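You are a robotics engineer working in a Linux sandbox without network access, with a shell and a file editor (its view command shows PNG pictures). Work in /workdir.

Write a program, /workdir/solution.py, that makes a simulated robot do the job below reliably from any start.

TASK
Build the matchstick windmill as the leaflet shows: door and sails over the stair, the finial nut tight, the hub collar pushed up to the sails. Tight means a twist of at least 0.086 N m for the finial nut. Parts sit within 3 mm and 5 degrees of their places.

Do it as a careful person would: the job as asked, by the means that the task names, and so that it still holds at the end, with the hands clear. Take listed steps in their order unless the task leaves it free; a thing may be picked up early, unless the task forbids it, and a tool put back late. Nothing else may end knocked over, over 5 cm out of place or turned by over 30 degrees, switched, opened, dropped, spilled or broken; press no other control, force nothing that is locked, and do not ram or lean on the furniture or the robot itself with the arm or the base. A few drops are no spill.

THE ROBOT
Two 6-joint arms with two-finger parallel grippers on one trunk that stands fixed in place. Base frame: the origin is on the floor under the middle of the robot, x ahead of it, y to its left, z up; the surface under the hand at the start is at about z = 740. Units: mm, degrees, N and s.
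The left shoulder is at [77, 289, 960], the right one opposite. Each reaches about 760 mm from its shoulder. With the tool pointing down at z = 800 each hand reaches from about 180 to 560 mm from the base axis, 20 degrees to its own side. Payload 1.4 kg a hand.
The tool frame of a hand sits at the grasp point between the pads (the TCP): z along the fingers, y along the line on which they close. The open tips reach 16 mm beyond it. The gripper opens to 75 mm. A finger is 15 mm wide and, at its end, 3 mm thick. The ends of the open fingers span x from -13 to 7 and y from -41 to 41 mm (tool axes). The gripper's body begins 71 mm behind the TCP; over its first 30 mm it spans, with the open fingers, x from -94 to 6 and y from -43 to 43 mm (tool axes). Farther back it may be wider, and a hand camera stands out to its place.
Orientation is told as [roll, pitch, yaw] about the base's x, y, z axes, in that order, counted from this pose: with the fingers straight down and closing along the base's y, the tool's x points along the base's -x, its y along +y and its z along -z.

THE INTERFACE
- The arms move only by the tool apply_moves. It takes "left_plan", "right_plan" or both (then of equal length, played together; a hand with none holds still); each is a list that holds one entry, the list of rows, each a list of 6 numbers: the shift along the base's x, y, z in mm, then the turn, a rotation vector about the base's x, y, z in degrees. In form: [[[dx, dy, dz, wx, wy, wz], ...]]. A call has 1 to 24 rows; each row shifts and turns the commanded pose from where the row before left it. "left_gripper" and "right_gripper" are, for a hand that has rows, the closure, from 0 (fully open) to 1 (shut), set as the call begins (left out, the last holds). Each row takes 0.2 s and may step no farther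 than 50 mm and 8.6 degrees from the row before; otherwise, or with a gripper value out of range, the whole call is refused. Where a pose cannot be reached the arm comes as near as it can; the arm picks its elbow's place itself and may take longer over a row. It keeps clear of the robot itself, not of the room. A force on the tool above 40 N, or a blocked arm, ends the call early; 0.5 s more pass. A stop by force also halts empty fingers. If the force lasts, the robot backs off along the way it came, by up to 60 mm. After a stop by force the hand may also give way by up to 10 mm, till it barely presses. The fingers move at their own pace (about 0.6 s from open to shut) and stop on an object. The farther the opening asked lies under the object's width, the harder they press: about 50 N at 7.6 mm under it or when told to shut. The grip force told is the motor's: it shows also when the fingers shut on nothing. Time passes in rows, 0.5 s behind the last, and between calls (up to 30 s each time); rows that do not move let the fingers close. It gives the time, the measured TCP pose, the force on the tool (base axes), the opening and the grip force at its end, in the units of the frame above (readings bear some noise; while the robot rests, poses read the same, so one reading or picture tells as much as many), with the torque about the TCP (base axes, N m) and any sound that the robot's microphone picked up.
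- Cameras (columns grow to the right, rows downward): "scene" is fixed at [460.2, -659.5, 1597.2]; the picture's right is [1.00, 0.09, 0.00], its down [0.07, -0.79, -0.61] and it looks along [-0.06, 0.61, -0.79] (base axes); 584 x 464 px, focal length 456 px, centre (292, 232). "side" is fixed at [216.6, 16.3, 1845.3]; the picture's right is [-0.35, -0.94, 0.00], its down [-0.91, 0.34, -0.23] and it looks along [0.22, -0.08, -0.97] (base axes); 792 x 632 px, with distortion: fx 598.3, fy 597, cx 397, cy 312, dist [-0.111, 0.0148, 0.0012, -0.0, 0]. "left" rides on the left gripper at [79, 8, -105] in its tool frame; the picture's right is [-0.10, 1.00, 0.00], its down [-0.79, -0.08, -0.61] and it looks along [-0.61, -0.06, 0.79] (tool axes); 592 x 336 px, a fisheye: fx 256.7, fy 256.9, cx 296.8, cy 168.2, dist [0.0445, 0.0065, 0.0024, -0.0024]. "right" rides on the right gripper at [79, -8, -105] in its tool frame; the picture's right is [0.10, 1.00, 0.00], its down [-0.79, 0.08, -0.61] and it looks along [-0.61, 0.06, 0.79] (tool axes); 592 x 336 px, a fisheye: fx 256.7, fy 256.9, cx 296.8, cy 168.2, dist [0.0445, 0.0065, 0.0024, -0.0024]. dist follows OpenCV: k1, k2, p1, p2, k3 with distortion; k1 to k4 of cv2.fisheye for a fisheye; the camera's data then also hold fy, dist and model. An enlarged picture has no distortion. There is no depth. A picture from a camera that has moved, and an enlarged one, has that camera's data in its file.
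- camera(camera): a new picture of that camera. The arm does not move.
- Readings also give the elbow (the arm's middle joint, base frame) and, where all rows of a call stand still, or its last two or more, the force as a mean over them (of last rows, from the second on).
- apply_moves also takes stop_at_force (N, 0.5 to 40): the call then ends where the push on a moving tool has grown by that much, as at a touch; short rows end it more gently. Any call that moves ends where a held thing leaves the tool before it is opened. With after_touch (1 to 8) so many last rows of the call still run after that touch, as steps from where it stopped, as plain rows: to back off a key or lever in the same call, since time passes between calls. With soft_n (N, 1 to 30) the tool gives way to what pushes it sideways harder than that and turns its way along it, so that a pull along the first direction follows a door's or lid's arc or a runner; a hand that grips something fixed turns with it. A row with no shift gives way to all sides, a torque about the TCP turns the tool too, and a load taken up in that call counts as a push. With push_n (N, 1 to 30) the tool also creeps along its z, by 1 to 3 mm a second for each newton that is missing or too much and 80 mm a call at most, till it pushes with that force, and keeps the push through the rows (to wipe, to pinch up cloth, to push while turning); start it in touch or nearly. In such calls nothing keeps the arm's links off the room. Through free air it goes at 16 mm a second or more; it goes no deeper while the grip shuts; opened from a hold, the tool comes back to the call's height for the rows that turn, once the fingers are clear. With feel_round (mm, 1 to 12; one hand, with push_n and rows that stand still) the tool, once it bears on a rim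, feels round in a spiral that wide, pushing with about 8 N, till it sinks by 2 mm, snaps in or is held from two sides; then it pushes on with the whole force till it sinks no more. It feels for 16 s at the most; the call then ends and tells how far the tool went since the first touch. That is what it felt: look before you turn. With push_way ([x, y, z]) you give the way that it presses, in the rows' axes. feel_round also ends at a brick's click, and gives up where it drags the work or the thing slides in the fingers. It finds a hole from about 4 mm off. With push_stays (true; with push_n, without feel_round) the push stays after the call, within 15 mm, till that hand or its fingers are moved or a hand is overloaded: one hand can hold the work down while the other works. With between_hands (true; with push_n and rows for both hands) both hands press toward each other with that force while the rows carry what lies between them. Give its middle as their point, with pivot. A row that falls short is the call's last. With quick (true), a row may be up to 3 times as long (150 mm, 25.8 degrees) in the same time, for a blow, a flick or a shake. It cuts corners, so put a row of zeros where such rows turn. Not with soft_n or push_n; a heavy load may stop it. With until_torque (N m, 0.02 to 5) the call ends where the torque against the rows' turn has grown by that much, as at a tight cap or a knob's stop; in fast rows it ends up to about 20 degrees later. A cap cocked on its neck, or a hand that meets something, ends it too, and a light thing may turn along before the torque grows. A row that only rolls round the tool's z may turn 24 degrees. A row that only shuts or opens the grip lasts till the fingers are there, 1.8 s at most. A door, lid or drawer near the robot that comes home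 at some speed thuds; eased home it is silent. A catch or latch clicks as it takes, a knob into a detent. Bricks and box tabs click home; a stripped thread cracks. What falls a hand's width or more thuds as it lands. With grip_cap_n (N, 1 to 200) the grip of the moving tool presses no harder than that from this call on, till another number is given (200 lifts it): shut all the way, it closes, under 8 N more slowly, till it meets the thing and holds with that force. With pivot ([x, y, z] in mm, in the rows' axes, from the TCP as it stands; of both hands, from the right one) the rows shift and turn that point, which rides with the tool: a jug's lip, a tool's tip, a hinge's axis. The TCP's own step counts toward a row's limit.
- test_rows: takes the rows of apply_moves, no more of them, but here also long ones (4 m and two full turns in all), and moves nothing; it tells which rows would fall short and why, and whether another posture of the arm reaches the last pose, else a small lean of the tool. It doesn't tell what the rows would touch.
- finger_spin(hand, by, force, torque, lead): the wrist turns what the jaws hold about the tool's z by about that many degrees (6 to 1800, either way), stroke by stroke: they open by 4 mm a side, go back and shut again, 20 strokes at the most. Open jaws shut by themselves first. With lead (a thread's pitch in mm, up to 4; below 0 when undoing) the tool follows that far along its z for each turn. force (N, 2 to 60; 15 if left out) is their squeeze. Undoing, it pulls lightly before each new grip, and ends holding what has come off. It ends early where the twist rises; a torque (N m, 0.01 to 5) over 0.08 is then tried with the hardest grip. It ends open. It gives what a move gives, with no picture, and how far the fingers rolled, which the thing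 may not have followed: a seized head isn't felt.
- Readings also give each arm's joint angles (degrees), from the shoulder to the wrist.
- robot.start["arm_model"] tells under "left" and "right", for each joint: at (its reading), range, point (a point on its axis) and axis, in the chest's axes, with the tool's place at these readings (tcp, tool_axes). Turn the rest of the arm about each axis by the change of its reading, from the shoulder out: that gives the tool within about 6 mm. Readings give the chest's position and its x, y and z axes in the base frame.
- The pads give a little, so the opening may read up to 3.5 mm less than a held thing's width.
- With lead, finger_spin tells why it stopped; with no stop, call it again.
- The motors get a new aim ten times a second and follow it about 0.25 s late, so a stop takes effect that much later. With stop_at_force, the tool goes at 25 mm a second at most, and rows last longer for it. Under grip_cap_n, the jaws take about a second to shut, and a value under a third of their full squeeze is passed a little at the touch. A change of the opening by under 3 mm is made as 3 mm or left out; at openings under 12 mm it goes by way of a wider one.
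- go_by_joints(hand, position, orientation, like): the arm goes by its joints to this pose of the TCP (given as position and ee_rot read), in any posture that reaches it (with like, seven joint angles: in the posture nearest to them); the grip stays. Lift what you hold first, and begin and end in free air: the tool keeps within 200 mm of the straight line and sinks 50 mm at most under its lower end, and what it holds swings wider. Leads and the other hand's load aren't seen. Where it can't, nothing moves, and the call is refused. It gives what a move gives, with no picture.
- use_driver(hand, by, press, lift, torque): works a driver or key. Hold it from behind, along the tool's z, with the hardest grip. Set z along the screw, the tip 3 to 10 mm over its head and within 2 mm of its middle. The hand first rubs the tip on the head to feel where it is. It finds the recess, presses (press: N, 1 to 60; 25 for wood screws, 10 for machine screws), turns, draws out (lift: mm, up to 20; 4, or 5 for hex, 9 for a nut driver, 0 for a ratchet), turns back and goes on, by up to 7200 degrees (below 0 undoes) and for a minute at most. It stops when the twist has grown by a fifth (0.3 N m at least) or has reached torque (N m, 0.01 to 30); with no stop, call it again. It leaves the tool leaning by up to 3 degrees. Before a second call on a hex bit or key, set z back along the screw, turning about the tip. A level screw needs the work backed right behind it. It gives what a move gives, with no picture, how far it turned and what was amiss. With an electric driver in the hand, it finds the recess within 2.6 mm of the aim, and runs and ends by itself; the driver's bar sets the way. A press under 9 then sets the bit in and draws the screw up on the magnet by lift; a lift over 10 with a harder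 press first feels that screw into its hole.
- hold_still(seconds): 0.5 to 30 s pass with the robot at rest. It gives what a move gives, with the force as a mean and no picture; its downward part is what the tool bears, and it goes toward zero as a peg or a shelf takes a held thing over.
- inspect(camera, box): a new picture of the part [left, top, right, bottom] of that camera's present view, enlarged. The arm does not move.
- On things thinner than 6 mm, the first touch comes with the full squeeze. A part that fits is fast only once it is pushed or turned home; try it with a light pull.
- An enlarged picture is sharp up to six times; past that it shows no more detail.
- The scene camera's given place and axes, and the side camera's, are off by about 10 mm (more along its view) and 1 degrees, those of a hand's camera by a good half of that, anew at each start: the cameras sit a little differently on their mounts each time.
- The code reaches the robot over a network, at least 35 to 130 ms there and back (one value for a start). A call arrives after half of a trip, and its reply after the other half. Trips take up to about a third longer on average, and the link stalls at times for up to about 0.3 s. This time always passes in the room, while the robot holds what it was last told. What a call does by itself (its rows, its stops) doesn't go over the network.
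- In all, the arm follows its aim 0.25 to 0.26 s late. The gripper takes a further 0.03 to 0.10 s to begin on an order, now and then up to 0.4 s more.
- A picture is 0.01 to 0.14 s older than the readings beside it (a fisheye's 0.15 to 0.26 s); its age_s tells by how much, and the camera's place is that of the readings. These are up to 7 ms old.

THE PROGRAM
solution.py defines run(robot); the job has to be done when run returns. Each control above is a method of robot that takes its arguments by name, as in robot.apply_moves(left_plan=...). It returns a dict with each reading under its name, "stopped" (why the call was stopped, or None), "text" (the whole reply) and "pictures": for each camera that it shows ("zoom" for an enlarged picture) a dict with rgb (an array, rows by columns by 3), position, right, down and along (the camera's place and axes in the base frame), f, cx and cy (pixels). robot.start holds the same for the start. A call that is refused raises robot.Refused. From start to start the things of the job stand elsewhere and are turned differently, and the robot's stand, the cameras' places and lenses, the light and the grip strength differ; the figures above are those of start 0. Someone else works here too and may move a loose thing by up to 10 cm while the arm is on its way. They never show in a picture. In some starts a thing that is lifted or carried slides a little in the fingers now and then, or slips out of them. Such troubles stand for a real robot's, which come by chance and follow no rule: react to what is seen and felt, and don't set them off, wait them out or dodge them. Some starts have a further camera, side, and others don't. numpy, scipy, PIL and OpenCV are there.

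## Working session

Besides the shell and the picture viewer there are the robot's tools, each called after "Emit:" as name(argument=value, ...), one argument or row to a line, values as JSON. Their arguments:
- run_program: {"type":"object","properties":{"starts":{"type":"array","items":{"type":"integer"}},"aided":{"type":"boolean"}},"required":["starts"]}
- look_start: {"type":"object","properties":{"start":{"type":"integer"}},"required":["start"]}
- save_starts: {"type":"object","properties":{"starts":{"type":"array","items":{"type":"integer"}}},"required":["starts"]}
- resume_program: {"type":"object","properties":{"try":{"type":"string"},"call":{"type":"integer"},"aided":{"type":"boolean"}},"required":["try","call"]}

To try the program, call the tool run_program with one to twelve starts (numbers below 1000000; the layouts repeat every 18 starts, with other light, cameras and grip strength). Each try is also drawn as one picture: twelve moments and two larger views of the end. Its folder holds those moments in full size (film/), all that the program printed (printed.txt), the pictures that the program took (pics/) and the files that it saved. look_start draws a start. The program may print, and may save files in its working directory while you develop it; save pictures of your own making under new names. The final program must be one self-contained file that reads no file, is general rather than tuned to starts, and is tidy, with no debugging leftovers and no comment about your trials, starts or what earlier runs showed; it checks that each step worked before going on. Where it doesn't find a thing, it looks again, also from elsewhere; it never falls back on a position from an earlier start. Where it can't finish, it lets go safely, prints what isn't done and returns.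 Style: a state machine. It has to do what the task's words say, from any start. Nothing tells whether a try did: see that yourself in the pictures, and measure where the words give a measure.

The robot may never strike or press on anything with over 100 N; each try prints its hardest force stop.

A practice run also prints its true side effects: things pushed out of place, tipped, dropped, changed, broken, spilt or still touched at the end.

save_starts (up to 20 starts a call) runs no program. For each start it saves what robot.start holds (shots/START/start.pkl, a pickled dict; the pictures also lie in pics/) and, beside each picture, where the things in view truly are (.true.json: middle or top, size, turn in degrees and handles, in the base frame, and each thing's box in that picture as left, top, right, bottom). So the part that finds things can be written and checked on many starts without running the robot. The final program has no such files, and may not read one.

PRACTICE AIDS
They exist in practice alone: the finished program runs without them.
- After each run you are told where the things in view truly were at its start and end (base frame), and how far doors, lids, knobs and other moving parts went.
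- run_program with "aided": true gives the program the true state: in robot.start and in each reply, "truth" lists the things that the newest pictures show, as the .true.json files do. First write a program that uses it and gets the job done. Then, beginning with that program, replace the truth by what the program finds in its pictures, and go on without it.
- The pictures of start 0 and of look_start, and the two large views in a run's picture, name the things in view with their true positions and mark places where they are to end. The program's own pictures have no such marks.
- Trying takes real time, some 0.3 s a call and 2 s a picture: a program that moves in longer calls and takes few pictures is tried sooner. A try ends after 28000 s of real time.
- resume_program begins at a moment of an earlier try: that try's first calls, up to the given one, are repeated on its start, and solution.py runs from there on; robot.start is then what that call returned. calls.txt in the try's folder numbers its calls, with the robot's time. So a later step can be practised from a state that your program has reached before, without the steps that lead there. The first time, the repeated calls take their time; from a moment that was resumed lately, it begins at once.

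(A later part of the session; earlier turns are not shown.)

```bash
cd /workdir; cat src/l_work.py
```

```text
from k_find import *

# ----------------------------------------------------------------------------
# Handling: taking a part, setting it down, and joining it to the mill
# ----------------------------------------------------------------------------

GRIP_FORCE = 25.0
BLOCKED = 7.0           # how far the fingers may miss a grasp without something being in their way
SEATED = 0.9            # how far a part may fall short of its seat
# How far, between two looks, the ground may move, the tower's top, a part on it (upright or level) and a held part.
GROUND_PLAY, TOWER_PLAY = spread([0.5, 0.5, 0.1], [0.1, 0.1, 0.5]), spread([1, 1, 0.4], [1, 1, 2])
SEAT_PLAY = {False: spread(0.3, [0.7, 0.7, 1.5]), True: spread([1.5, 0.6, 0.6], 1.5)}
GRIP_PLAY = spread([1, 0.25, 1], [0.7, 2, 0.7])


class Fitter:
    """Takes parts and puts them together."""

    def __init__(self, scene, finder):
        self.scene, self.finder = scene, finder

    def reach_in(self, hand, tool):
        """Goes from the stand-off to a grasp: first into line, then along the fingers."""
        near = tool @ shift(0, 0, -20)
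        nearer = tool @ shift(0, 0, -4)
        hand.follow(hand.joints_along(np.vstack([straight(hand.tool, near, 6), straight(near, nearer, 4),
                                                 straight(nearer, tool, 1.1)])))
        for tolerance, beyond in ((2.5, 0), (4.5, 0.6)):
            missed = gap(hand.tool, tool)
            if tolerance < norm(missed[:3]) < 1.6 * BLOCKED:
                hand.glide(moved(tool, beyond * missed), 2)

    def close_on(self, hand, part, width, force=GRIP_FORCE):
        hand.squeeze(force)
        note('closed', hand.opening, width)  #dev
        if not max(width - 4.5, 0.8) < hand.opening < width + 1.2:
            raise Trouble(f"the fingers have not closed on the {part.name} as they should")

    def grip(self, part, move, tool):
        """Goes in from the stand-off and closes the fingers on a part."""
        hand = move.hand
        self.reach_in(hand, tool)
        missed = gap(np.eye(4), inv(hand.tool) @ tool)
        note('missed', missed)  #dev
        if norm(missed[:3]) > BLOCKED:
            hand.back_off(BACK_OFF - norm(missed[:3]))
            raise Trouble(f"something keeps the fingers from the {part.name}")
        self.close_on(hand, part, move.grasp.width)
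        hand.load = Load(part, move.grasp, small_motion(missed * [1, 0, 1, 0, 1, 0]) @ inv(move.grasp.tool))
        part.holder, part.sighting, part.in_holder, part.handled = None, None, False, True

    def take(self, part, move):
        """Grips a part and lifts it."""
        scene, hand = self.scene, move.hand
        skew = inv(part.pose) @ move.source
        scene.park(scene.other(hand))
        scene.travel(hand, move.source @ move.grasp.tool @ shift(0, 0, -BACK_OFF), move.pick_opening)
        self.finder.confirm(hand, part)
        self.grip(part, move, part.pose @ skew @ move.grasp.tool)
        hand.glide(part.lift(part.pose) @ hand.tool)
        part.pose = hand.tool @ hand.load.pose
        self.check_load(hand)

    def come_to_seat(self, part, move):
        """Stands off a part that is on its way to its seat, with the other camera watching."""
        scene, hand = self.scene, move.hand
        scene.park(scene.other(hand))
        scene.travel(hand, part.pose @ move.grasp.tool @ shift(0, 0, -BACK_OFF), move.pick_opening)
        points = apply(np.array([part.goal(), part.pose]), part.skin.samples[:10]).reshape(-1, 3)
        scene.watch(scene.other(hand), points, [part, part.parent], [part.goal() @ move.grasp.tool])
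        if self.check_seat(part, hand) is None:
            raise Missing(part)

    def check_load(self, hand):
        """Refines how a part sits in the hand, if the hand's own camera shows it well enough."""
        part = hand.load.part
        centre = apply(hand.tool @ hand.load.pose, part.shape.centre)
        with contextlib.suppress(Unseen):
            self.finder.sight_load(hand, [self.scene.look(hand, centre, part.shape.radius + 25)])

    def let_go(self, hand, opening):
        hand.grip(opening)
        hand.load = None
        hand.back_off(BACK_OFF)

    def set_down(self, move):
        """Leaves the held part on the mat."""
        hand, part = move.hand, move.hand.load.part
        self.scene.travel(hand, shift(LIFT * Z) @ move.target @ inv(hand.load.pose))
        self.check_load(hand)
        hand.glide(shift(8 * Z) @ move.target @ inv(hand.load.pose))
        hand.glide(shift(-1.5 * Z) @ move.target @ inv(hand.load.pose), 3)
        part.pose = self.finder.settle(part, (hand.tool @ hand.load.pose)[None])[0][0]
        self.let_go(hand, move.leave_opening)
        with contextlib.suppress(Elsewhere, Missing):
            self.finder.confirm(hand, part)

    def get_clear(self, hand):
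        """Takes a hand away from what it touches; it keeps a part unless that is caught on its seat."""
        hand.reset()
        if hand.load and hand.opening < max(hand.load.grasp.width - 6, 0.8):
            hand.load.part.pose = hand.tool @ hand.load.pose
            hand.load.part.forget()
            hand.load = None
        if hand.load and not hand.load.part.is_caught():
            part, at = hand.load.part, hand.tool @ hand.load.pose
            if part.is_at_seat(at) or apply(at, part.shape.corners)[:, 2].min() < MAT_HEIGHT + 20:
                hand.glide(part.lift(at) @ hand.tool, 3)
            return
        if hand.reply[f"{hand.name}_grasp_force"] > 3:
            hand.grip(hand.opening + 12)
        hand.load = None
        backs = np.array([0, 12, 24, 36])
        rooms = self.scene.room(hand, hand.tool @ shift(np.outer(-backs, Z)), enough=12)
        if rooms.argmax():
            hand.back_off(backs[rooms.argmax()])

    # Joining

    def views_of_joint(self, hand, part, at=None, strained=False):
        at = hand.tool @ hand.load.pose if at is None else at
        middle = (apply(at, part.shape.centre) + apply(part.goal(), part.mouth)) / 2
        radius = max(part.shape.radius + 25, 55)
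        return [self.scene.look(hand, middle, radius, strained), self.scene.look(self.scene.other(hand), middle, radius)]

    def disturbances(self, part, pushed):
        """The ways in which the tower may have given way, likeliest first, each with a handicap."""
        scene, height = self.scene, part.parent.centre[2]
        yield np.eye(4), 0
        for share in (0.5, 1) if part.level and pushed > 2 else ():
            yield scene.lean(share * pushed * part.way, height), 0.01
        if part.parent is not scene.ground:
            yield part.parent.place() @ inv(part.parent.pose), 0.06
        for angle in (-6, 6, -12, 12, -18, 18, -24, 24) if part.parent is not scene.ground else ():
            yield scene.twist(angle * DEG), 0.1

    def guess_joint(self, part, at, motion, view, reach, hand):
        """Guesses, by body, at a part, its parent, what else is on that, and the hand that holds it."""
        parent = part.parent
        play = (GROUND_PLAY if parent is self.scene.ground else TOWER_PLAY) * (reach / 2.5) ** 2
        guesses = {parent: Guess(parent.shape, motion @ parent.pose, play)}
        for other in self.scene.built_on(parent):
            guesses[other] = Guess(other.shape, motion @ other.pose, SEAT_PLAY[other.level], guesses[parent])
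        if hand:
            guesses[hand] = Guess(hand.gripper().shape, view.tool, spread(0.25, 0.1), view)
            guesses[part] = Guess(part.shape, at, oriented(GRIP_PLAY, view.tool), guesses[hand])
        else:
            guesses[part] = Guess(part.shape, motion @ at, spread(1.5, 3), guesses[parent])
        return guesses

    def share_of_mill(self, part, fits):
        """How well a part's parent, and what is on that, are seen."""
        own = [fits[body] for body in [part.parent, *self.scene.built_on(part.parent)]]
        return np.average([fit.share for fit in own], weights=[fit.expected + 1e-6 for fit in own])

    def fit_joint(self, part, at, views, reach, hand=None, pushed=0.0):
        """Fits a part together with the mill, however that has given way, and moves the views to match."""
        scene, tries = self.scene, []
        for motion, handicap in self.disturbances(part, pushed):
            if tries and max(tries)[0] > (0.55 if handicap > 0.05 else 0.8):
                break
            own = [copy.copy(view) for view in views]
            guesses = self.guess_joint(part, at, motion, own[0], reach, hand)
            below = [Body(body.shape, motion @ body.pose) if body in scene.parts and body.built else body
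                     for body in scene.standing(guesses)]
            fits = dict(zip(guesses, fit_together(list(guesses.values()), own, below, reach)))
            tries.append((self.share_of_mill(part, fits) - handicap, len(tries), fits, own))
        *_, fits, own = max(tries)
        views[:] = own
        note('joint', part, at, fits, views)  #dev
        return fits

    def take_over(self, part, fits, strained=False):
        """Notes the fitted poses. Under strain the mill gives way a little, so the parent's pose at rest is kept."""
        if not strained:
            self.scene.move(part.parent, fits[part.parent].pose)
        back = part.parent.pose @ inv(fits[part.parent].pose)
        for other in self.scene.built_on(part.parent):
            if fits[other].share > 0.4:
                self.scene.move(other, back @ fits[other].pose)
        self.scene.move(part, back @ fits[part].pose)

    def fit_held(self, hand, views, reaches, pushed):
        """Fits a held part at its joint, searching farther if need be; gives the fits and their views."""
        load, tries = hand.load, []
        cocked = norm(gap(load.centred(), load.pose)[3:]) > 1.5 * DEG
        for reach in reaches:
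            for held in [load.centred()] + [load.pose] * int(cocked):
                own = list(views)
                fits = self.fit_joint(load.part, own[0].tool @ held, own, reach, hand, pushed)
                shares = fits[load.part].share, self.share_of_mill(load.part, fits), fits[hand].share
                tries.append((sum(shares), -len(tries), min(shares[:2]), fits, own))
            if max(tries)[2] > 0.53:
                break
        return max(tries)[3:]

    def measure(self, hand, strained=False, thorough=False):
        """Finds the held part and the mill from both cameras; tells by how much the mill has given way."""
        part, views = hand.load.part, self.views_of_joint(hand, hand.load.part, strained=strained)
        pushed = part.miss(part.pose)[0] - part.miss(views[0].tool @ hand.load.pose)[0] if strained else 0
        fits, views = self.fit_held(hand, views, (4 if strained or thorough else 2.5, 8), pushed)
        if thorough or fits[part].share < (0.3 if strained and part.level else 0.5):
            self.finder.sight_load(hand, [copy.copy(view) for view in views], thorough)
            fits, views = self.fit_held(hand, views, (2.5,), pushed)
        if fits[part].share < (0.3 if strained else 0.42) or self.share_of_mill(part, fits) < 0.42:
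            raise Unseen(f"the {part.name} and its seat are not seen well")
        if fits[part].share > 0.5 or not strained:
            hand.load.pose = inv(views[0].tool) @ fits[part].pose
        if not strained:
            self.scene.adopt([hand, self.scene.other(hand)], views)
        given = norm(gap(part.parent.pose, fits[part.parent].pose)[:3])
        self.take_over(part, fits, strained)
        note('measured', part, strained)  #dev
        return given

    def hold_at(self, hand, short):
        """The tool's pose that holds the part so far short of its seat."""
        return hand.load.part.goal(short) @ inv(hand.load.pose)

    def present(self, move):
        """Brings the held part before its seat and the other camera to watch, and checks how it is held."""
        scene, hand, part = self.scene, move.hand, move.hand.load.part
        meant = hand.load.pose = hand.load.pose @ inv(move.target) @ part.goal(part.halt)
        scene.park(scene.other(hand))
        scene.travel(hand, self.hold_at(hand, part.depth + HOVER))
        points = apply(np.array([part.goal(0), part.goal(part.depth + 4)]), part.skin.samples[:10])
        ends = [about(part.goal()[:3, 3], turn(Z, angle)) @ self.hold_at(hand, part.halt)
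                for angle in sorted({0, part.twist / 2, part.twist}, key=abs)]
        scene.watch(scene.other(hand), points.reshape(-1, 3), [part.parent], ends + [ends[-1] @ shift(0, 0, -BACK_OFF)])
        self.measure(hand, thorough=True)
        return meant

    def enter(self, hand, misses):
        """Aims the held part's mouth at the tight place; tells whether it has found it.

        The aim allows for the misses of earlier tries, to which that of this try is added.
        """
        part = hand.load.part
        for hover in (4.5, 7, 9):
            hand.glide(part.skew() @ self.hold_at(hand, part.depth + hover), 3)
            if part.entered(hand.tool @ hand.load.pose) < part.gate - part.depth - 2:
                break
        self.measure(hand)
        gate = apply(part.skew() @ part.goal(part.gate - (0.7 if part.level else 0.3)), part.mouth)
        way = (part.skew() @ part.parent.pose)[:3, :3] @ part.way
        aside = 0.4 * (len(misses) > 2) * self.finder.random.normal(size=3) - sum(misses) / (len(misses) + 1.5)
        spot = gate + aside - (aside @ way) * way
        hand.peck(apply(hand.load.pose, part.mouth), spot, way, 4.5)
        misses.append(np.zeros(3))
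        note('peck', part.entered(hand.tool @ hand.load.pose), hand.force)  #dev
        if not part.level and 0 < part.entered(hand.tool @ hand.load.pose) < 3.5:
            hand.glide(self.hold_at(hand, part.gate - 6), 2)
        if part.entered(hand.tool @ hand.load.pose) < (-1 if part.level else 1):
            return False
        self.measure(hand, strained=True)
        note('entered', part.entered(part.pose), part.astray(part.pose))  #dev
        misses[-1] = np.clip(apply(part.pose, part.mouth) - spot, -3, 3)
        return part.entered(part.pose) > 1.5 or part.level and part.astray(part.pose) < 1.25

    def steering(self, part, rise):
        """The motion that lifts the front of the head by some degrees and turns it toward its place."""
        head, engaged = part.parent, part.entered(part.pose) > 3
        yaw = np.clip(gap(head.pose, head.place())[5], -3 * DEG, 3 * DEG) * engaged
        return self.scene.twist(yaw) @ about(apply(head.pose, 25 * X), turn(Y, rise * DEG))

    def press_down(self, hand):
        """Lowers the held part until it is at its seat or goes no farther; tells whether it would stay on."""
        part, stalls = hand.load.part, 0
        short = part.miss(part.pose)[0]
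        while short > SEATED + 0.6 * stalls and stalls < 3:
            hand.glide(self.hold_at(hand, -1.5 - 1.5 * stalls), 3)
            self.measure(hand, strained=True)
            before, short = short, part.miss(part.pose)[0]
            note('push', short, hand.force)  #dev
            stalls += before - short < 2
        return part.is_caught()

    def slide_on(self, hand):
        """Slides the held part along, step by step, as far as it goes easily; tells whether it would stay on."""
        part, stalls, given = hand.load.part, 0, 0
        short = part.miss(part.pose)[0]
        while short - part.halt > SEATED + 0.6 * stalls and stalls < (2 if part.is_caught() else 4):
            entered = part.entered(part.pose)
            if stalls and entered < 0.3:
                return False
            steering = self.steering(part, part.rise + (0, -1.2, 1, 0)[stalls])
            if given > 3.5:
                hand.glide(steering @ self.hold_at(hand, short - 1), 2)
            aim = self.hold_at(hand, max(short - np.clip(entered + 4, 5.5, 9), part.halt - 0.5 - stalls))
            hand.glide(steering @ (part.skew() if entered < 3 else np.eye(4)) @ aim, 3)
            try:
                given = self.measure(hand, strained=True)
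            except Unseen:
                part.pose = hand.tool @ hand.load.pose
                return entered > 2 and part.is_caught()
            before, short = short, part.miss(part.pose)[0]
            note('push', short, given, hand.force)  #dev
            stalls += before - short < 1.5
        if given > 3.5 and part.is_caught():
            hand.glide(self.steering(part, part.rise) @ self.hold_at(hand, short - 1.5), 2)
            with contextlib.suppress(Unseen):
                self.measure(hand, strained=True)
        return part.is_caught()

    def nudge(self, part, move):
        """Pushes a level part home with the finger tips. As it is not held, it finds its own way."""
        hand, tool = move.hand, move.grasp.tool
        self.reach_in(hand, part.pose @ tool)
        for beyond in (2, 2.5, 3, 4, 4):
            touch = part.pose @ shift(PUSH_GAP * part.way) @ tool
            way = gap(touch, self.steering(part, part.rise) @ part.goal(-PUSH_GAP - beyond) @ tool)
            hand.glide(touch, 2)
            hand.glide(moved(touch, way * min(1, 10 / norm(way[:3]))), 2)
            hand.glide(shift(-(PUSH_GAP + 3) * part.way) @ hand.tool, 1.5)
            part.pose = part.goal(max(part.miss(part.pose)[0] - 10, 0))
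            short = self.check_seat(part, hand)
            if short is None or short < SEATED:
                break
            hand.glide(part.pose @ tool, 3)
        hand.back_off(BACK_OFF)

    def check_seat(self, part, hand):
        """Finds from both cameras how far a part that is not held falls short of its seat; None if it is not there."""
        expected = np.clip(0 if part.pose is None else part.miss(part.pose)[0], 0, part.depth)
        views, part.built = self.views_of_joint(hand, part, part.goal(expected)), False
        fits = self.fit_joint(part, part.goal(expected), views, 3)
        if self.share_of_mill(part, fits) > 0.42 and fits[part].share < 0.7:
            self.take_over(part, fits)
            tries = [fit_shape(part.shape, part.goal(short), spread(1.5, 3), views, self.scene.standing([part]), 3)
                     for short in np.arange(0, part.depth + 2, 4)]
            best = max(tries, key=lambda fit: fit.share)
            if best.share > fits[part].share + 0.05:
                fits = self.fit_joint(part, best.pose, views, 2)
        if min(fits[part].share, self.share_of_mill(part, fits)) < 0.42 or fits[part].count < 15:
            part.forget()
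            return None
        self.scene.adopt([hand, self.scene.other(hand)], views)
        self.take_over(part, fits)
        note('seat', part, *part.miss(part.pose))  #dev
        return part.miss(part.pose)[0]

    def face_seat(self, part):
        """Puts both cameras where they see a part's seat from different sides."""
        scene, points = self.scene, apply(part.goal(), part.skin.samples[:16])
        first, second = self.finder.random.permutation(scene.hands)
        scene.park(second)
        scene.face(first, points, [part], (230, 290, 360), self.finder.random.uniform(30, 70) * DEG)
        scene.watch(second, points, [part])
```

```bash
cd /workdir; cat src/j_plan.py; cat src/i_parts.py
```

```text
from i_parts import *

# ----------------------------------------------------------------------------
# Planning: with which hand and grasp a part gets to its seat, if need be by way of the mat
# ----------------------------------------------------------------------------

BACK_OFF = 42.0         # how far along the fingers a hand stands off before and after a grasp
REGRASP_COST = 14.0
NEIGHBOURHOOD = 60.0    # how near another part has to be to hinder a grasp
HANDY_DISTANCE = 400.0  # how far ahead of the robot a part is easiest to take


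class Move:
    """One carry of a part: the hand, the grasp, its opening at both ends, and the part's pose there."""

    def __init__(self, part, hand, grasp, openings, source, target, final):
        self.part, self.hand, self.grasp = part, hand, grasp
        self.source, self.target, self.final = source, target, final
        self.pick_opening, self.leave_opening = openings


class Place:
    """A pose at which a part may be taken or left, the motions made there, and how much less it is liked.

    The fingers may come askew by a rotation; as they close, they turn the part.
    """

    def __init__(self, at, motions=(shift(LIFT / 2 * Z), shift(LIFT * Z)), cost=0.0, seat=False, askew=None,
                 grasps=True):
        self.pose, self.motions, self.cost = at, np.array(motions), cost
        self.seat, self.askew, self.grasps = seat, askew, grasps

    def tools(self, grasped):
        """The tool's poses for one or more grasps, given in the part's frame."""
        tools = self.pose @ grasped
        return tools if self.askew is None else about((tools @ shift(PAD))[..., :3, 3], self.askew) @ tools


class Planner:
    """Weighs every grasp of a part, by either hand, at the places where it may be taken or left."""

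    def __init__(self, scene, part, unheeded=(), grasps=None):
        self.scene, self.part, self.unheeded = scene, part, [part, *unheeded]
        self.holder = next((hand for hand in scene.hands if hand.load), None)
        self.grasps = list(grasps or part.grasps)
        if self.holder:
            load = self.holder.load
            self.grasps.append(Grasp(inv(load.pose), load.grasp.width, 0, load.grasp.openings))
        self.tools = np.array([grasp.tool for grasp in self.grasps])
        self.costs = np.array([grasp.cost for grasp in self.grasps], float)
        self.checked, self.cost, self.legs = {}, np.inf, []

    def reach_costs(self, place):
        """By hand and grasp, the cost of the arm's posture at the part, in the motions, and backed off."""
        tools = place.tools(self.tools)
        usable = np.flatnonzero((tools[:, 2, 2] < 0.45) & place.grasps)
        tools, costs = tools[usable], np.full((2, len(tools)), np.inf)
        if not len(usable):
            return costs
        ends = np.stack([tools, tools @ shift(0, 0, -BACK_OFF)] + [motion @ tools for motion in place.motions[1:]])
        joints = np.stack([hand.model.joints(ends, rounds=0) for hand in self.scene.hands], -3)
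        least, stretch = slack(joints).min(0), np.maximum(90 - joints[0, ..., 2] / DEG, 0)
        flatness = np.maximum(np.arccos(np.clip(-tools[:, 2, 2], -1, 1)) / DEG - 45, 0)
        cost = (np.maximum(20 - least, 0) / 7) ** 2 + (flatness / 25) ** 2 + (stretch / (12 if place.seat else 20)) ** 2
        for h, hand in enumerate(self.scene.hands):
            free = np.flatnonzero(least[h] > 5)
            free = free[body_room(hand.side, joints[:, h, free]).min(0) > 2] if len(free) else free
            costs[h, usable[free]] = cost[h, free] + place.cost
        return costs

    def room(self, hand, grasp, place):
        """The cost of what stands round a grasp, and the opening to come or go with."""
        tool, best = place.tools(grasp.tool), (np.inf, None)
        needed, wanted = (-1.0, -1.0) if self.holder and grasp is self.grasps[-1] else (0.0, 1.2)
        options = dict(without=self.unheeded, enough=8, brush=5, flare=0.06 * place.seat)
        ways = np.array([tool @ shift(0, 0, -back) for back in (0, 12, 26, BACK_OFF)])
        shut = self.scene.room(hand, np.array([tool, *(place.motions @ tool)]), grasp.width, **options).min()
        for opening in grasp.openings if shut > needed else ():
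            least = min(shut, self.scene.room(hand, ways, opening, **options).min())
            if place.askew is not None:
                balls = gripper_balls(opening)
                least = min(least, clearance(apply(ways, balls[:, :3]), balls[:, 3], [self.part], 8).min())
            cost = (8 - least) ** 2 / 10 + (16 - min(opening - grasp.width, 16)) / 4 + 25 * (least < wanted)
            if least > needed and cost < best[0]:
                best = cost, opening
            if least > min(4, shut - 0.1) or least < -6:
                break
        return best

    def sources(self):
        """The ways to take the part where it is: squarely, or askew if it lies free on the table."""
        part = self.part
        lift = part.lift(part.pose)[:3, 3]
        places = [Place(part.pose, (shift(lift / 2), shift(lift)))]
        if part.pose[2, 3] < MAT_HEIGHT + 30 and not part.in_holder and not part.is_at_seat(part.pose):
            widths = np.array([grasp.width for grasp in self.grasps])
            places += [Place(part.pose, cost=abs(angle) / 2.5, askew=turn(Z, angle * DEG),
                             grasps=(widths < 20) | (abs(angle) < 15)) for angle in (-20, -10, 10, 20)]
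            thin = widths < 8
            hinge = np.cross(Z, (part.pose @ self.tools[thin.argmax()])[:3, 1])
            places += [Place(part.pose, cost=abs(angle) / 1.5, askew=turn(unit(hinge), angle * DEG), grasps=thin)
                       for angle in (-12, 12) if thin.any() and norm(hinge) > 0.9]
        return places

    def goals(self):
        part = self.part
        goal = part.goal(part.halt)
        motions = [part.goal(share * (part.depth + HOVER)) @ inv(goal) for share in (0.5, 1)]
        if part.twist:
            motions += [about(goal[:3, 3], turn(Z, share * part.twist)) for share in (0.5, 1)]
        return [Place(goal @ s, motions, seat=True) for s in part.symmetries]

    def free_points(self):
        """Points on the mat with room for the part, spread over the board and thickest where both hands reach."""
        part, board = self.part, self.scene.board
        half = BOARD_SIZE / 2 - min(part.shape.radius, 45) - 8
        points = apply(board.pose, [(x, y, 0) for x in np.linspace(-half[0], half[0], 9)
                                    for y in np.linspace(-half[1], half[1], 31)])
        column = points[:, None] + np.outer([5, 25, 50], Z)
        room = clearance(column, np.zeros(3), self.scene.obstacles([part]), 130) - part.shape.radius
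        wanted, chosen = self.scene.next_part(), []
        if wanted is not part and wanted.pose is not None:
            room = np.minimum(room, norm(points - wanted.centre) - wanted.shape.radius - part.shape.radius - 2 * NEIGHBOURHOOD)
        for k in np.argsort(norm((points[:, :2] - [HANDY_DISTANCE, 0]) / [10, 16]) - np.minimum(room, 30)):
            if room[k] > 6 and all(norm(points[k] - other) > 60 + abs(other[1]) / 8 for other in chosen):
                chosen.append(points[k])
        return chosen[:13]

    def clear_of_floor(self, rest):
        """By grasp, whether the hand keeps off a plane on which the part rests."""
        tools, lowest = rest @ self.tools, np.zeros(len(self.tools))
        openings = np.array([grasp.openings[-1] for grasp in self.grasps])
        for opening in set(openings):
            balls, own = gripper_balls(opening), openings == opening
            lowest[own] = (apply(tools[own], balls[:, :3])[..., 2] - balls[:, 3]).min(1)
        return lowest > -3.5

    def spots(self, usable):
        """Places where the part could be left on the mat for another grasp, if it comes by a usable one."""
        part, points, spots = self.part, self.free_points(), []
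        for rest, tilt in part.rests:
            sides = {tuple((rest @ s)[2, :3].round(2) + 0): rest @ s for s in part.symmetries}
            sides = sorted(((side, self.clear_of_floor(side)) for side in sides.values()),
                           key=lambda option: -(option[1] & usable).sum())
            for k, (side, clear) in enumerate(sides[:2] if tilt > part.least_tilt else ()):
                if k == 0 or (clear & usable).any():
                    spots += [Place(pose(turn(Z, yaw * DEG), point) @ side, grasps=clear,
                                    cost=(max(20 - tilt / DEG, 0) / 6) ** 2)
                              for point in points for yaw in range(0, 360, 30)]
        return spots

    def to_seat(self):
        """The first move of the cheapest way to the seat."""
        return self.plan([Place(None)] if self.holder else self.sources(), self.goals(), 3)

    def to_mat(self):
        """The move that takes the part to a free place on the mat."""
        usable = (np.arange(len(self.tools)) == len(self.part.grasps)) | (self.holder is None)
        return self.plan([Place(None)] if self.holder else self.sources(), self.spots(usable), 0)

    def cost_of(self, way):
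        with contextlib.suppress(NoWay):
            way(self)
        return self.cost

    def hindrance(self):
        """A loose part nearby that is worth moving aside before this one is taken, or None."""
        scene, part = self.scene, self.part
        best, least = None, self.cost_of(Planner.to_seat) - REGRASP_COST
        reach = part.shape.radius + NEIGHBOURHOOD * (1 if least < 25 else 3)
        near = [other for other in scene.parts if other is not part and not other.built and other.pose is not None
                and norm(other.centre - part.centre) < reach + other.shape.radius]
        for other in near:
            cost = Planner(scene, part, [other]).cost_of(Planner.to_seat) if least > 4 else np.inf
            if cost < least:
                cost += Planner(scene, other).cost_of(Planner.to_mat) / 2
            if cost < least:
                best, least = other, cost
        if least == np.inf and near and Planner(scene, part, near).cost_of(Planner.to_seat) < least:
            movable = [other for other in near if Planner(scene, other).cost_of(Planner.to_mat) < least]
            best = min(movable, key=lambda other: norm(other.centre - part.centre), default=None)
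        return best

    def in_place(self, motions):
        """A grasp by which the part can be given some motions where it is."""
        place = Place(self.part.pose, motions)
        return self.plan([place], [place], 0)

    def plan(self, sources, goals, regrasps):
        hands, places = self.scene.hands, sources + goals
        table = np.array([np.full((2, len(self.tools)), np.inf) if place.pose is None else self.reach_costs(place)
                          for place in places])
        if self.holder:
            table[0, hands.index(self.holder), -1] = 0
            self.checked[0, hands.index(self.holder), len(self.tools) - 1] = None
        for hand, grasp in self.part.shunned:
            alike = norm(gaps(self.tools, grasp.tool[None]) * [1, 1, 1, 40, 40, 40]) < 12
            table[:, hands.index(hand), alike] += 3

        def check(k, h, g):
            """Adds the cost of the room round a grasp, once; tells whether that was new."""
            if (k, h, g) in self.checked:
                return False
            cost, self.checked[k, h, g] = self.room(hands[h], self.grasps[g], places[k])
            table[k, h, g] += cost
            return cost > 0

        for allowed in sorted({0, regrasps}):
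            if allowed:
                for k, h, g in zip(*np.nonzero(np.isfinite(table[:1]))):
                    check(k, h, g)
                spots = self.spots(np.isfinite(table[0]).any(0))
                table, places = np.array([*table, *map(self.reach_costs, spots)]), places + spots
            while True:
                self.cost, self.legs = self.cheapest(table, len(sources), len(sources + goals), allowed)
                if not any([check(k, h, g) for ends, h, g in self.legs for k in ends]):
                    break
            if self.cost < REGRASP_COST + 6:
                break
        if not self.legs:
            raise NoWay(f"no hand can take the {self.part.name} to its place")
        (first, last), h, g = self.legs[0]
        source = None if places[first].pose is None else places[first].tools(self.tools[g]) @ inv(self.tools[g])
        return Move(self.part, hands[h], self.grasps[g], (self.checked[first, h, g], self.checked[last, h, g]),
                    source, places[last].pose, places[last].seat)

    def cheapest(self, table, goals, spots, regrasps):
        """The least cost from a source to a goal, and the carries: their two places, hand and grasp.

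        The table's rows are sources, from goals on goals, and from spots on spots.
        """
        flat = table.reshape(len(table), -1)
        live = np.flatnonzero(np.isfinite(flat[goals:]).any(0))
        flat, own = flat[:, live], np.tile(self.costs, table.shape[1])[live]
        onward = np.full(len(table), np.inf)
        onward[goals:spots], stages = 0, []
        for _ in range(regrasps + 1 if len(live) else 0):
            ends = (flat + onward[:, None]).argmin(0)
            totals = flat + (flat[ends, np.arange(len(ends))] + onward[ends] + own)
            stages.append((ends, totals.argmin(1)))
            onward[spots:] = totals[spots:].min(1) + REGRASP_COST
        if not stages or not np.isfinite(totals[:goals].min()):
            return np.inf, []
        legs, place = [], totals[:goals].min(1).argmin()
        for ends, choices in stages[::-1]:
            choice = choices[place]
            legs.append(((place, ends[choice]), *divmod(live[choice], len(self.costs))))
            place = ends[choice]
            if place < spots:
                break
        return totals[:goals].min(), legs
from h_scene import *

# ----------------------------------------------------------------------------
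# The parts: how each can rest, how it can be held, and where it goes
# ----------------------------------------------------------------------------


def turns_about(axis, count):
    return list(pose(turn(axis, np.arange(count) * 2 * np.pi / count)))


ANYWHERE = (-200, 200)
LIFT = 34.0             # how far a part is lifted straight up
HOVER = 12.0            # how far a part waits before it meets its parent
PUSH_GAP = 4.0          # how far the finger tips wait before a part that they are going to push


class Grip:
    """Two faces that lie across y, and the turns that give the part's like pairs of faces.

    The pads should cover the faces, which span xs and zs, about the point best. The finger tips
    keep a margin inside x_room and z_room, on the sides that they point toward, and the fingers
    keep off the spans in the_way. They may open wider than the faces by any of spares.
    """

    def __init__(self, width, xs, zs, best, x_room=ANYWHERE, z_room=ANYWHERE, turns=(np.eye(4),),
< truncated lines 278-286 >
...gh, step) for low, high in spans)),
                            -1).reshape(-1, 2)

        def under_finger(points):
            across, along = np.moveaxis(points, -1, 0)
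            return (along < 0) & (along > -26) & (across < 6) & (across > 0.8 * along - 6.9)

        near = np.clip(self.spans, self.best[:, None] - 16, self.best[:, None] + 16)
        face, tips = lattice(near, 1.5), lattice(self.best[:, None] + [-12, 12], 1)
        obstacle = lattice(self.the_way, 0.5)
        for sign, angle in itertools.product((1, -1), range(0, 360, 10)):
            rot = aligning(Y, sign * Y) @ turn(Y, angle * DEG)
            axes = rot[::2, ::2]
            covered, blocked = (under_finger((points - tips[:, None]) @ axes) for points in (face, obstacle))
            count = covered.sum(1) + 1e-6
            cost = 9 * np.exp(-count * 1.5 ** 2 / 60) + norm(covered @ face / count[:, None] - self.best) / 2.5
            corners = tips[:, None] + np.outer([-6.9, 6], axes[:, 0])
            inside = np.c_[corners.min(1) - self.room[:, 0], self.room[:, 1] - corners.max(1)]
            inside = inside[:, np.r_[-axes[:, 1], axes[:, 1]] > -0.1].min(1) - 100 * blocked.any(1)
            for k in {np.where(inside >= margin, cost, np.inf).argmin() for margin in self.margins}:
                if inside[k] >= min(self.margins) and count[k] * 1.5 ** 2 > 26:
                    tip = np.array([tips[k, 0], 0, tips[k, 1]])
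                    yield pose(rot, tip - rot @ (0, 0, FINGER[0][0])), self.cost + cost[k]


class Grasp:
    """The tool's pose in a part's frame, the width it closes on, and how much less it is liked."""

    def __init__(self, tool, width, cost, openings):
        self.tool, self.width, self.cost, self.openings = tool, width, cost, openings


class Part(Body):
    """A part of the kit. It goes along way, over the last depth mm, to its seat on its parent.

    Its mouth has to pass a tight place on its guide gate mm before the seat, and is then turned on
    by twist. From catch mm beyond the gate it stays on by itself. Once let go, it may fall short of
    its seat by leeway mm, which is more where a later step takes it home. A level part slides best
    if it lifts the front of its parent by rise degrees; it may be let go halt mm early, and then pushed.
    If it has a bore, only a close look along that axis tells how it is turned.
    """

    def __init__(self, name, solids, symmetries, grips, parent, seat, depth, way=-Z):
        super().__init__(Shape(solids), None)
        self.name, self.symmetries, self.grips = name, symmetries, grips
        self.parent, self.seat, self.depth, self.way = parent, seat, depth, way
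        self.mouth, self.gate, self.twist = way * (self.shape.corners @ way).max(), depth, 0.0
        self.level = abs(way[2]) < 0.5
        self.guide, self.catch, self.leeway, self.rise = parent, 4.5 if self.level else 2, 1.8, 0.0
        self.holder, self.least_tilt, self.halt, self.bore = None, 15 * DEG, 0.0, None
        self.sighting, self.last_place, self.shunned = None, None, []
        self.in_holder = self.handled = self.built = False
        self.skin = Skin(self.shape)
        shares = np.bincount(self.skin.sample_materials, minlength=STEEL)[:STEEL]
        self.colour = np.argmax(shares * np.where(np.arange(STEEL) == WOOD, 0.25, 1))
        self.showiness = self.skin.areas.mean() * np.mean(self.skin.materials < STEEL) * (2 + (self.colour != WOOD))
        self.rests = self.find_rests()
        self.ups = np.array([(rest @ s)[2, :3] for rest, _ in self.rests for s in symmetries])
        self.lookalikes = self.find_lookalikes()
        self.grasps = self.find_grasps()

    def find_rests(self):
        """The unlike ways to lie on a plane at height 0, each with the tilt that it can stand."""
        hulls = [ConvexHull(corners) for corners, material in self.shape.solids if material != DARK]
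        mass = np.average([h.points.mean(0) for h in hulls], 0, [h.volume for h in hulls])
        corners, rests = np.vstack([h.points for h in hulls]), []
        for *down, offset in np.unique(ConvexHull(corners).equations.round(4), axis=0):
            rest = pose(aligning(down, -Z), (0, 0, -offset))
            rest[:2, 3] = -apply(rest, self.shape.centre)[:2]
            points, middle = apply(rest, corners), apply(rest, mass)
            foot = ConvexHull(points[points[:, 2] < 0.3, :2], qhull_options="QJ").equations
            tilt = np.arctan2(-(foot[:, :2] @ middle[:2] + foot[:, 2]).max(), middle[2])
            alike = any((s[:3, :3] @ down) @ other[2, :3] < -0.98 for s in self.symmetries for other, _ in rests)
            if tilt > 1.8 * DEG and not alike:
                rests.append((rest, tilt))
        return sorted(rests, key=lambda r: -r[0][2, 2] - r[1] / 10)

    def find_lookalikes(self):
        """The turns that are no symmetries and yet leave the part looking much the same."""
        corners = max(self.shape.solids, key=lambda solid: ConvexHull(solid[0]).volume)[0]
        middles = [(corners.min(0) + corners.max(0)) / 2, self.shape.centre]
        found = [np.eye(4)]
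        for axis, eighths in itertools.product((Z, X, Y), range(1, 8)):
            turns = [about(middle, turn(axis, eighths * 45 * DEG)) for middle in middles]
            offs = [np.abs(self.shape.distance(apply(turned, self.skin.samples))).mean() for turned in turns]
            turned = turns[np.argmin(offs)]
            if min(offs) < 0.085 * self.shape.radius and all(self.apart(turned, other)[1] > 20 for other in found):
                found.append(turned)
        return found[1:]

    def apart(self, a, b):
        """By how many mm and degrees two poses differ, symmetries aside."""
        cosine = (np.einsum("sij,ij->s", np.array(self.symmetries)[:, :3, :3], a[:3, :3].T @ b[:3, :3]).max() - 1) / 2
        return norm(apply(a, self.shape.centre) - apply(b, self.shape.centre)), np.arccos(np.clip(cosine, -1, 1)) / DEG

    def tilt(self, at):
        """By how much a pose is off the nearest way to rest."""
        return np.arccos(min((self.ups @ at[2, :3]).max(), 1))

    def along_bore(self, sights):
        """How nearly some lines of sight run along the bore, from 0 to 1."""
        return 1 if self.bore is None else np.abs(unit(sights) @ self.pose[:3, :3] @ self.bore)

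    def turned(self, poses, vectors):
        """A stack of poses, each turned about the part's middle by a rotation vector."""
        centres = apply(poses, self.shape.centre[None])[:, 0]
        rots = Rotation.from_rotvec(vectors).as_matrix() @ poses[:, :3, :3]
        return pose(rots, centres - rots @ self.shape.centre)

    def find_grasps(self):
        """All ways to put the pads on the gripping places without the hand meeting the part."""
        grasps, itself = [], [Body(self.shape, np.eye(4))]
        for grip in self.grips:
            tools, costs = (np.array(a) for a in zip(*grip.placements()))

            def fits(opening, backs, room):
                balls, ways = gripper_balls(opening), [grip.turns[0] @ tools @ shift(0, 0, -back) for back in backs]
                return np.min([clearance(apply(way, balls[:, :3]), balls[:, 3], itself, 3) for way in ways], 0) > room

            openings = [min(grip.width + spare, FULL_OPENING) for spare in grip.spares]
            opened = np.transpose([fits(opening, (0, 8, 16, 28), 0.25) for opening in openings])
            for k in np.flatnonzero(fits(grip.width + 2.5, (0,), 0.1) & opened.any(1)):
                wide = list(itertools.compress(openings, opened[k]))
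                grasps += [Grasp(turned @ tools[k], grip.width, costs[k], wide) for turned in grip.turns]
        return grasps

    def pushes(self):
        """Ways to put the finger tips before a level part: shut at the shaft's end, or else astride the shaft."""
        opening = 0.0 if self.guide is self.parent else 15.5
        face, tip = shift((self.shape.low[0] - PUSH_GAP) * X), shift(-FINGER[0][1], 0, -FINGER[0][0])
        return [Grasp(face @ rolled @ pose(tool_axes(0, lean * DEG)) @ tip, opening, 0, [opening])
                for rolled in turns_about(X, 16) for lean in (48, 58, 68)]

    def forget(self):
        if self.pose is not None:
            self.last_place = self.centre
        self.pose, self.sighting, self.in_holder, self.built = None, None, False, False

    def goal(self, short=0.0):
        """The pose that falls short of the seat by so much."""
        return self.parent.pose @ shift(-short * self.way) @ self.seat

    def place(self):
        """The pose in a mill that is built without any play."""
        return (self.parent.place() if isinstance(self.parent, Part) else self.parent.pose) @ self.seat

    def miss(self, at):
        """How far a pose falls short of the seat, and how far its mouth lies beside the way there."""
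        off = (apply(at, self.mouth) - apply(self.goal(), self.mouth)) @ self.parent.pose[:3, :3]
        return -off @ self.way, norm(np.cross(off, self.way))

    def skew(self):
        """The motion by which the guide is off its seat on the parent."""
        return np.eye(4) if self.guide is self.parent else self.guide.pose @ inv(self.guide.goal())

    def entered(self, at):
        """How far the mouth has got beyond the gate."""
        return self.gate - self.miss(inv(self.skew()) @ at)[0]

    def astray(self, at):
        """How far the mouth lies beside the guide's opening."""
        return self.miss(inv(self.skew()) @ at)[1]

    def is_caught(self):
        return self.pose is not None and self.is_at_seat(self.pose) and self.entered(self.pose) > self.catch

    def is_seated(self):
        return self.is_caught() and self.miss(self.pose)[0] < self.leeway

    def is_at_seat(self, at):
        """Whether a pose lies on the last stretch of the way to the seat."""
        short, aside = self.miss(at) if self.guide.built else (np.inf, np.inf)
        return -6 < short < self.depth + 6 and aside < 8

    def lift(self, at):
        """The motion that takes the part from a pose into free air: off its seat, or else straight up."""
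        if self.is_at_seat(at):
            return self.goal(self.depth + HOVER) @ inv(self.goal(self.miss(at)[0]))
        return shift(LIFT * Z)


def make_parts(ground):
    """The parts in the leaflet's order."""
    once, square, eighths = turns_about(Z, 1), turns_about(Z, 4), turns_about(Z, 8)[:4]

    def by_peg(z, cost):
        return Grip(16, (-8, 8), (z, z + 10), (0, z + 5), z_room=(z, 200), turns=square[:2], cost=cost)

    def by_wall(width):
        half = 0.207 * width
        return Grip(width - 2, (-half, half), (0, 30), (0, 18), (-half - 4, half + 4), (0, 200), eighths, (8,))

    def tier(name, width, band, parent, height):
        return Part(name, tier_solids(width, band), square, [by_wall(width), by_peg(30, 3)],
                    parent, shift(0, 0, height), 11)

    def sail(name, colour, seat, depth):
        blades = [end @ pose(turn(Z, 90 * DEG)) for end in turns_about(X, 2)]
        grips = [Grip(5, (21.3, 65.9), (-11.8, 11.8), (y, 0), (18, 200), (-11.8, 11.8), blades, (4, 13), cost)
                 for y, cost in ((35, 0), (52, 1))]
        grips.append(Grip(23.5, (-3.5, 3.5), (-11.7, 11.7), (0, 0), (-3.5, 3.5), turns=[pose(turn(X, 90 * DEG))],
                          margins=(1.5, -0.6), cost=3))
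        grips.append(Grip(23.5, (-3.5, 3.5), (2, 11.7), (0, 7), (-3.5, 3.5), turns=turns_about(X, 2),
                          margins=(-0.6,), cost=8, the_way=((-3, 3), (-2.75, 2.75)), spares=(6,)))
        part = Part(name, sail_solids(colour), [a @ b for a in turns_about(X, 2) for b in turns_about(Z, 2)],
                    grips, head, shaft.seat @ seat, depth, X)
        part.lookalikes += [shift(0, -10.6, 0), shift(0, 10.6, 0)]
        return part

    stair = Part("stair", stair_solids(), once, [Grip(24, (-4, 16), (0, 13), (7, 7), z_room=(0, 200), margins=(4, 2))],
                 ground, shift(-38, 0, 12), 7)
    door = Part("door tier", door_tier_solids(), once, [by_wall(60), by_peg(30, 3)], ground, shift(TOWER_ON_GROUND), 11)
    wide = tier("wide tier", 55, RED, door, 30)
    by_boss = Grip(49, (-10, 10), (5, 18), (0, 12), z_room=(5, 200), turns=eighths)
    gallery = Part("gallery", gallery_solids(), square, [by_boss, by_peg(18, 2)], wide, shift(0, 0, 30), 11)
    medium = tier("medium tier", 49, BLUE, gallery, 18)
    narrow = tier("narrow tier", 44, GREEN, medium, 30)
    by_sides = Grip(40, (-30, 45), (0, 26), (2, 15), z_room=(0, 200), margins=(6,))
    by_top = Grip(15, (-7.5, 7.5), (26, 34), (0, 30), z_room=(26, 200), turns=square[1:2], margins=(1.5,), cost=5)
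    by_height = Grip(26, (12, 45), (-20, 20), (22, 0), z_room=(-20, 20), turns=[pose(turn(X, 90 * DEG), (0, 0, 13))],
                     margins=(6,), cost=2, the_way=((-10, 10), (-10, 10)))
    head = Part("head", head_solids(), once, [by_sides, by_top, by_height], narrow, shift(0, 0, 30), 11)
    roof = Part("roof", roof_solids(), square,
                [Grip(44, (-22, 22), (0, 9), (0, 5), z_room=(0, 200), turns=square[:2], margins=(0.4,))],
                head, shift(0, 0, 26), 31.5)
    by_rim = Grip(17.8, (-3.5, 3.5), (0, 12), (0, 6), (-8.9, 8.9), (-1, 200), turns_about(Z, 24)[:12], (3,))
    nut = Part("finial nut", nut_solids(), turns_about(Z, 24), [by_rim], head, shift(0, 0, 48), 9.5)
    by_faces = [Grip(5, (-7.5, 26.5), (18, 46), best, z_room=(13, 200), margins=(6,), cost=cost)
                for best, cost in (((4, 31), 0), ((13, 37), 2))]
    by_edges = Grip(34, (-2.5, 2.5), (27, 39), (0, 33), (-2.5, 2.5), turns=[pose(turn(Z, 90 * DEG), (9.5, 0, 0))],
                    margins=(-0.3,), cost=6)
    vane = Part("tail vane", vane_solids(), once, by_faces + [by_edges], head, shift(33.5, 0, 13), 13)
    by_block = Grip(16, (-16, 0), (-8, 8), (-8, 0), (-200, 0), (-8, 8), turns_about(X, 4)[:2])
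    shaft = Part("wind shaft", shaft_solids(), turns_about(X, 4), [by_block], head, shift(-30, 0, 15.4), 19, X)
    red = sail("red sail", RED, shift(-19.5, 0, 0), 29.5)
    blue = sail("blue sail", BLUE, pose(turn(X, 90 * DEG), (-26.5, 0, 0)), 22.5)
    by_flats = Grip(22, (-6, 6), (-4.6, 4.6), (0, 0), (-6, 6), (-11, 11), turns_about(X, 8)[:4], (3, 2))
    collar = Part("hub collar", collar_solids(), [a @ b for a in turns_about(X, 4) for b in turns_about(Z, 2)],
                  [by_flats], head, shaft.seat @ shift(-36, 0, 0), 15.5, X)
    nut.least_tilt = vane.least_tilt = 7 * DEG
    roof.gate, vane.catch, shaft.catch, shaft.rise, collar.catch = 22.5, 5, 7.5, 1.5, 6
    nut.twist, nut.catch, nut.leeway = -70 * DEG, 1.5, 8
    shaft.leeway, red.leeway, blue.leeway, collar.leeway = 2.5, 2.5, 2.5, 1.3
    red.guide = blue.guide = collar.guide = shaft
    collar.halt, collar.bore = 4.0, X
    vane.holder, blue.holder = shift(60, -365, 0), pose(turn(X, 90 * DEG), (-100, -275, 66))
    return [stair, door, wide, gallery, medium, narrow, head, roof, nut, vane, shaft, red, blue, collar]
```

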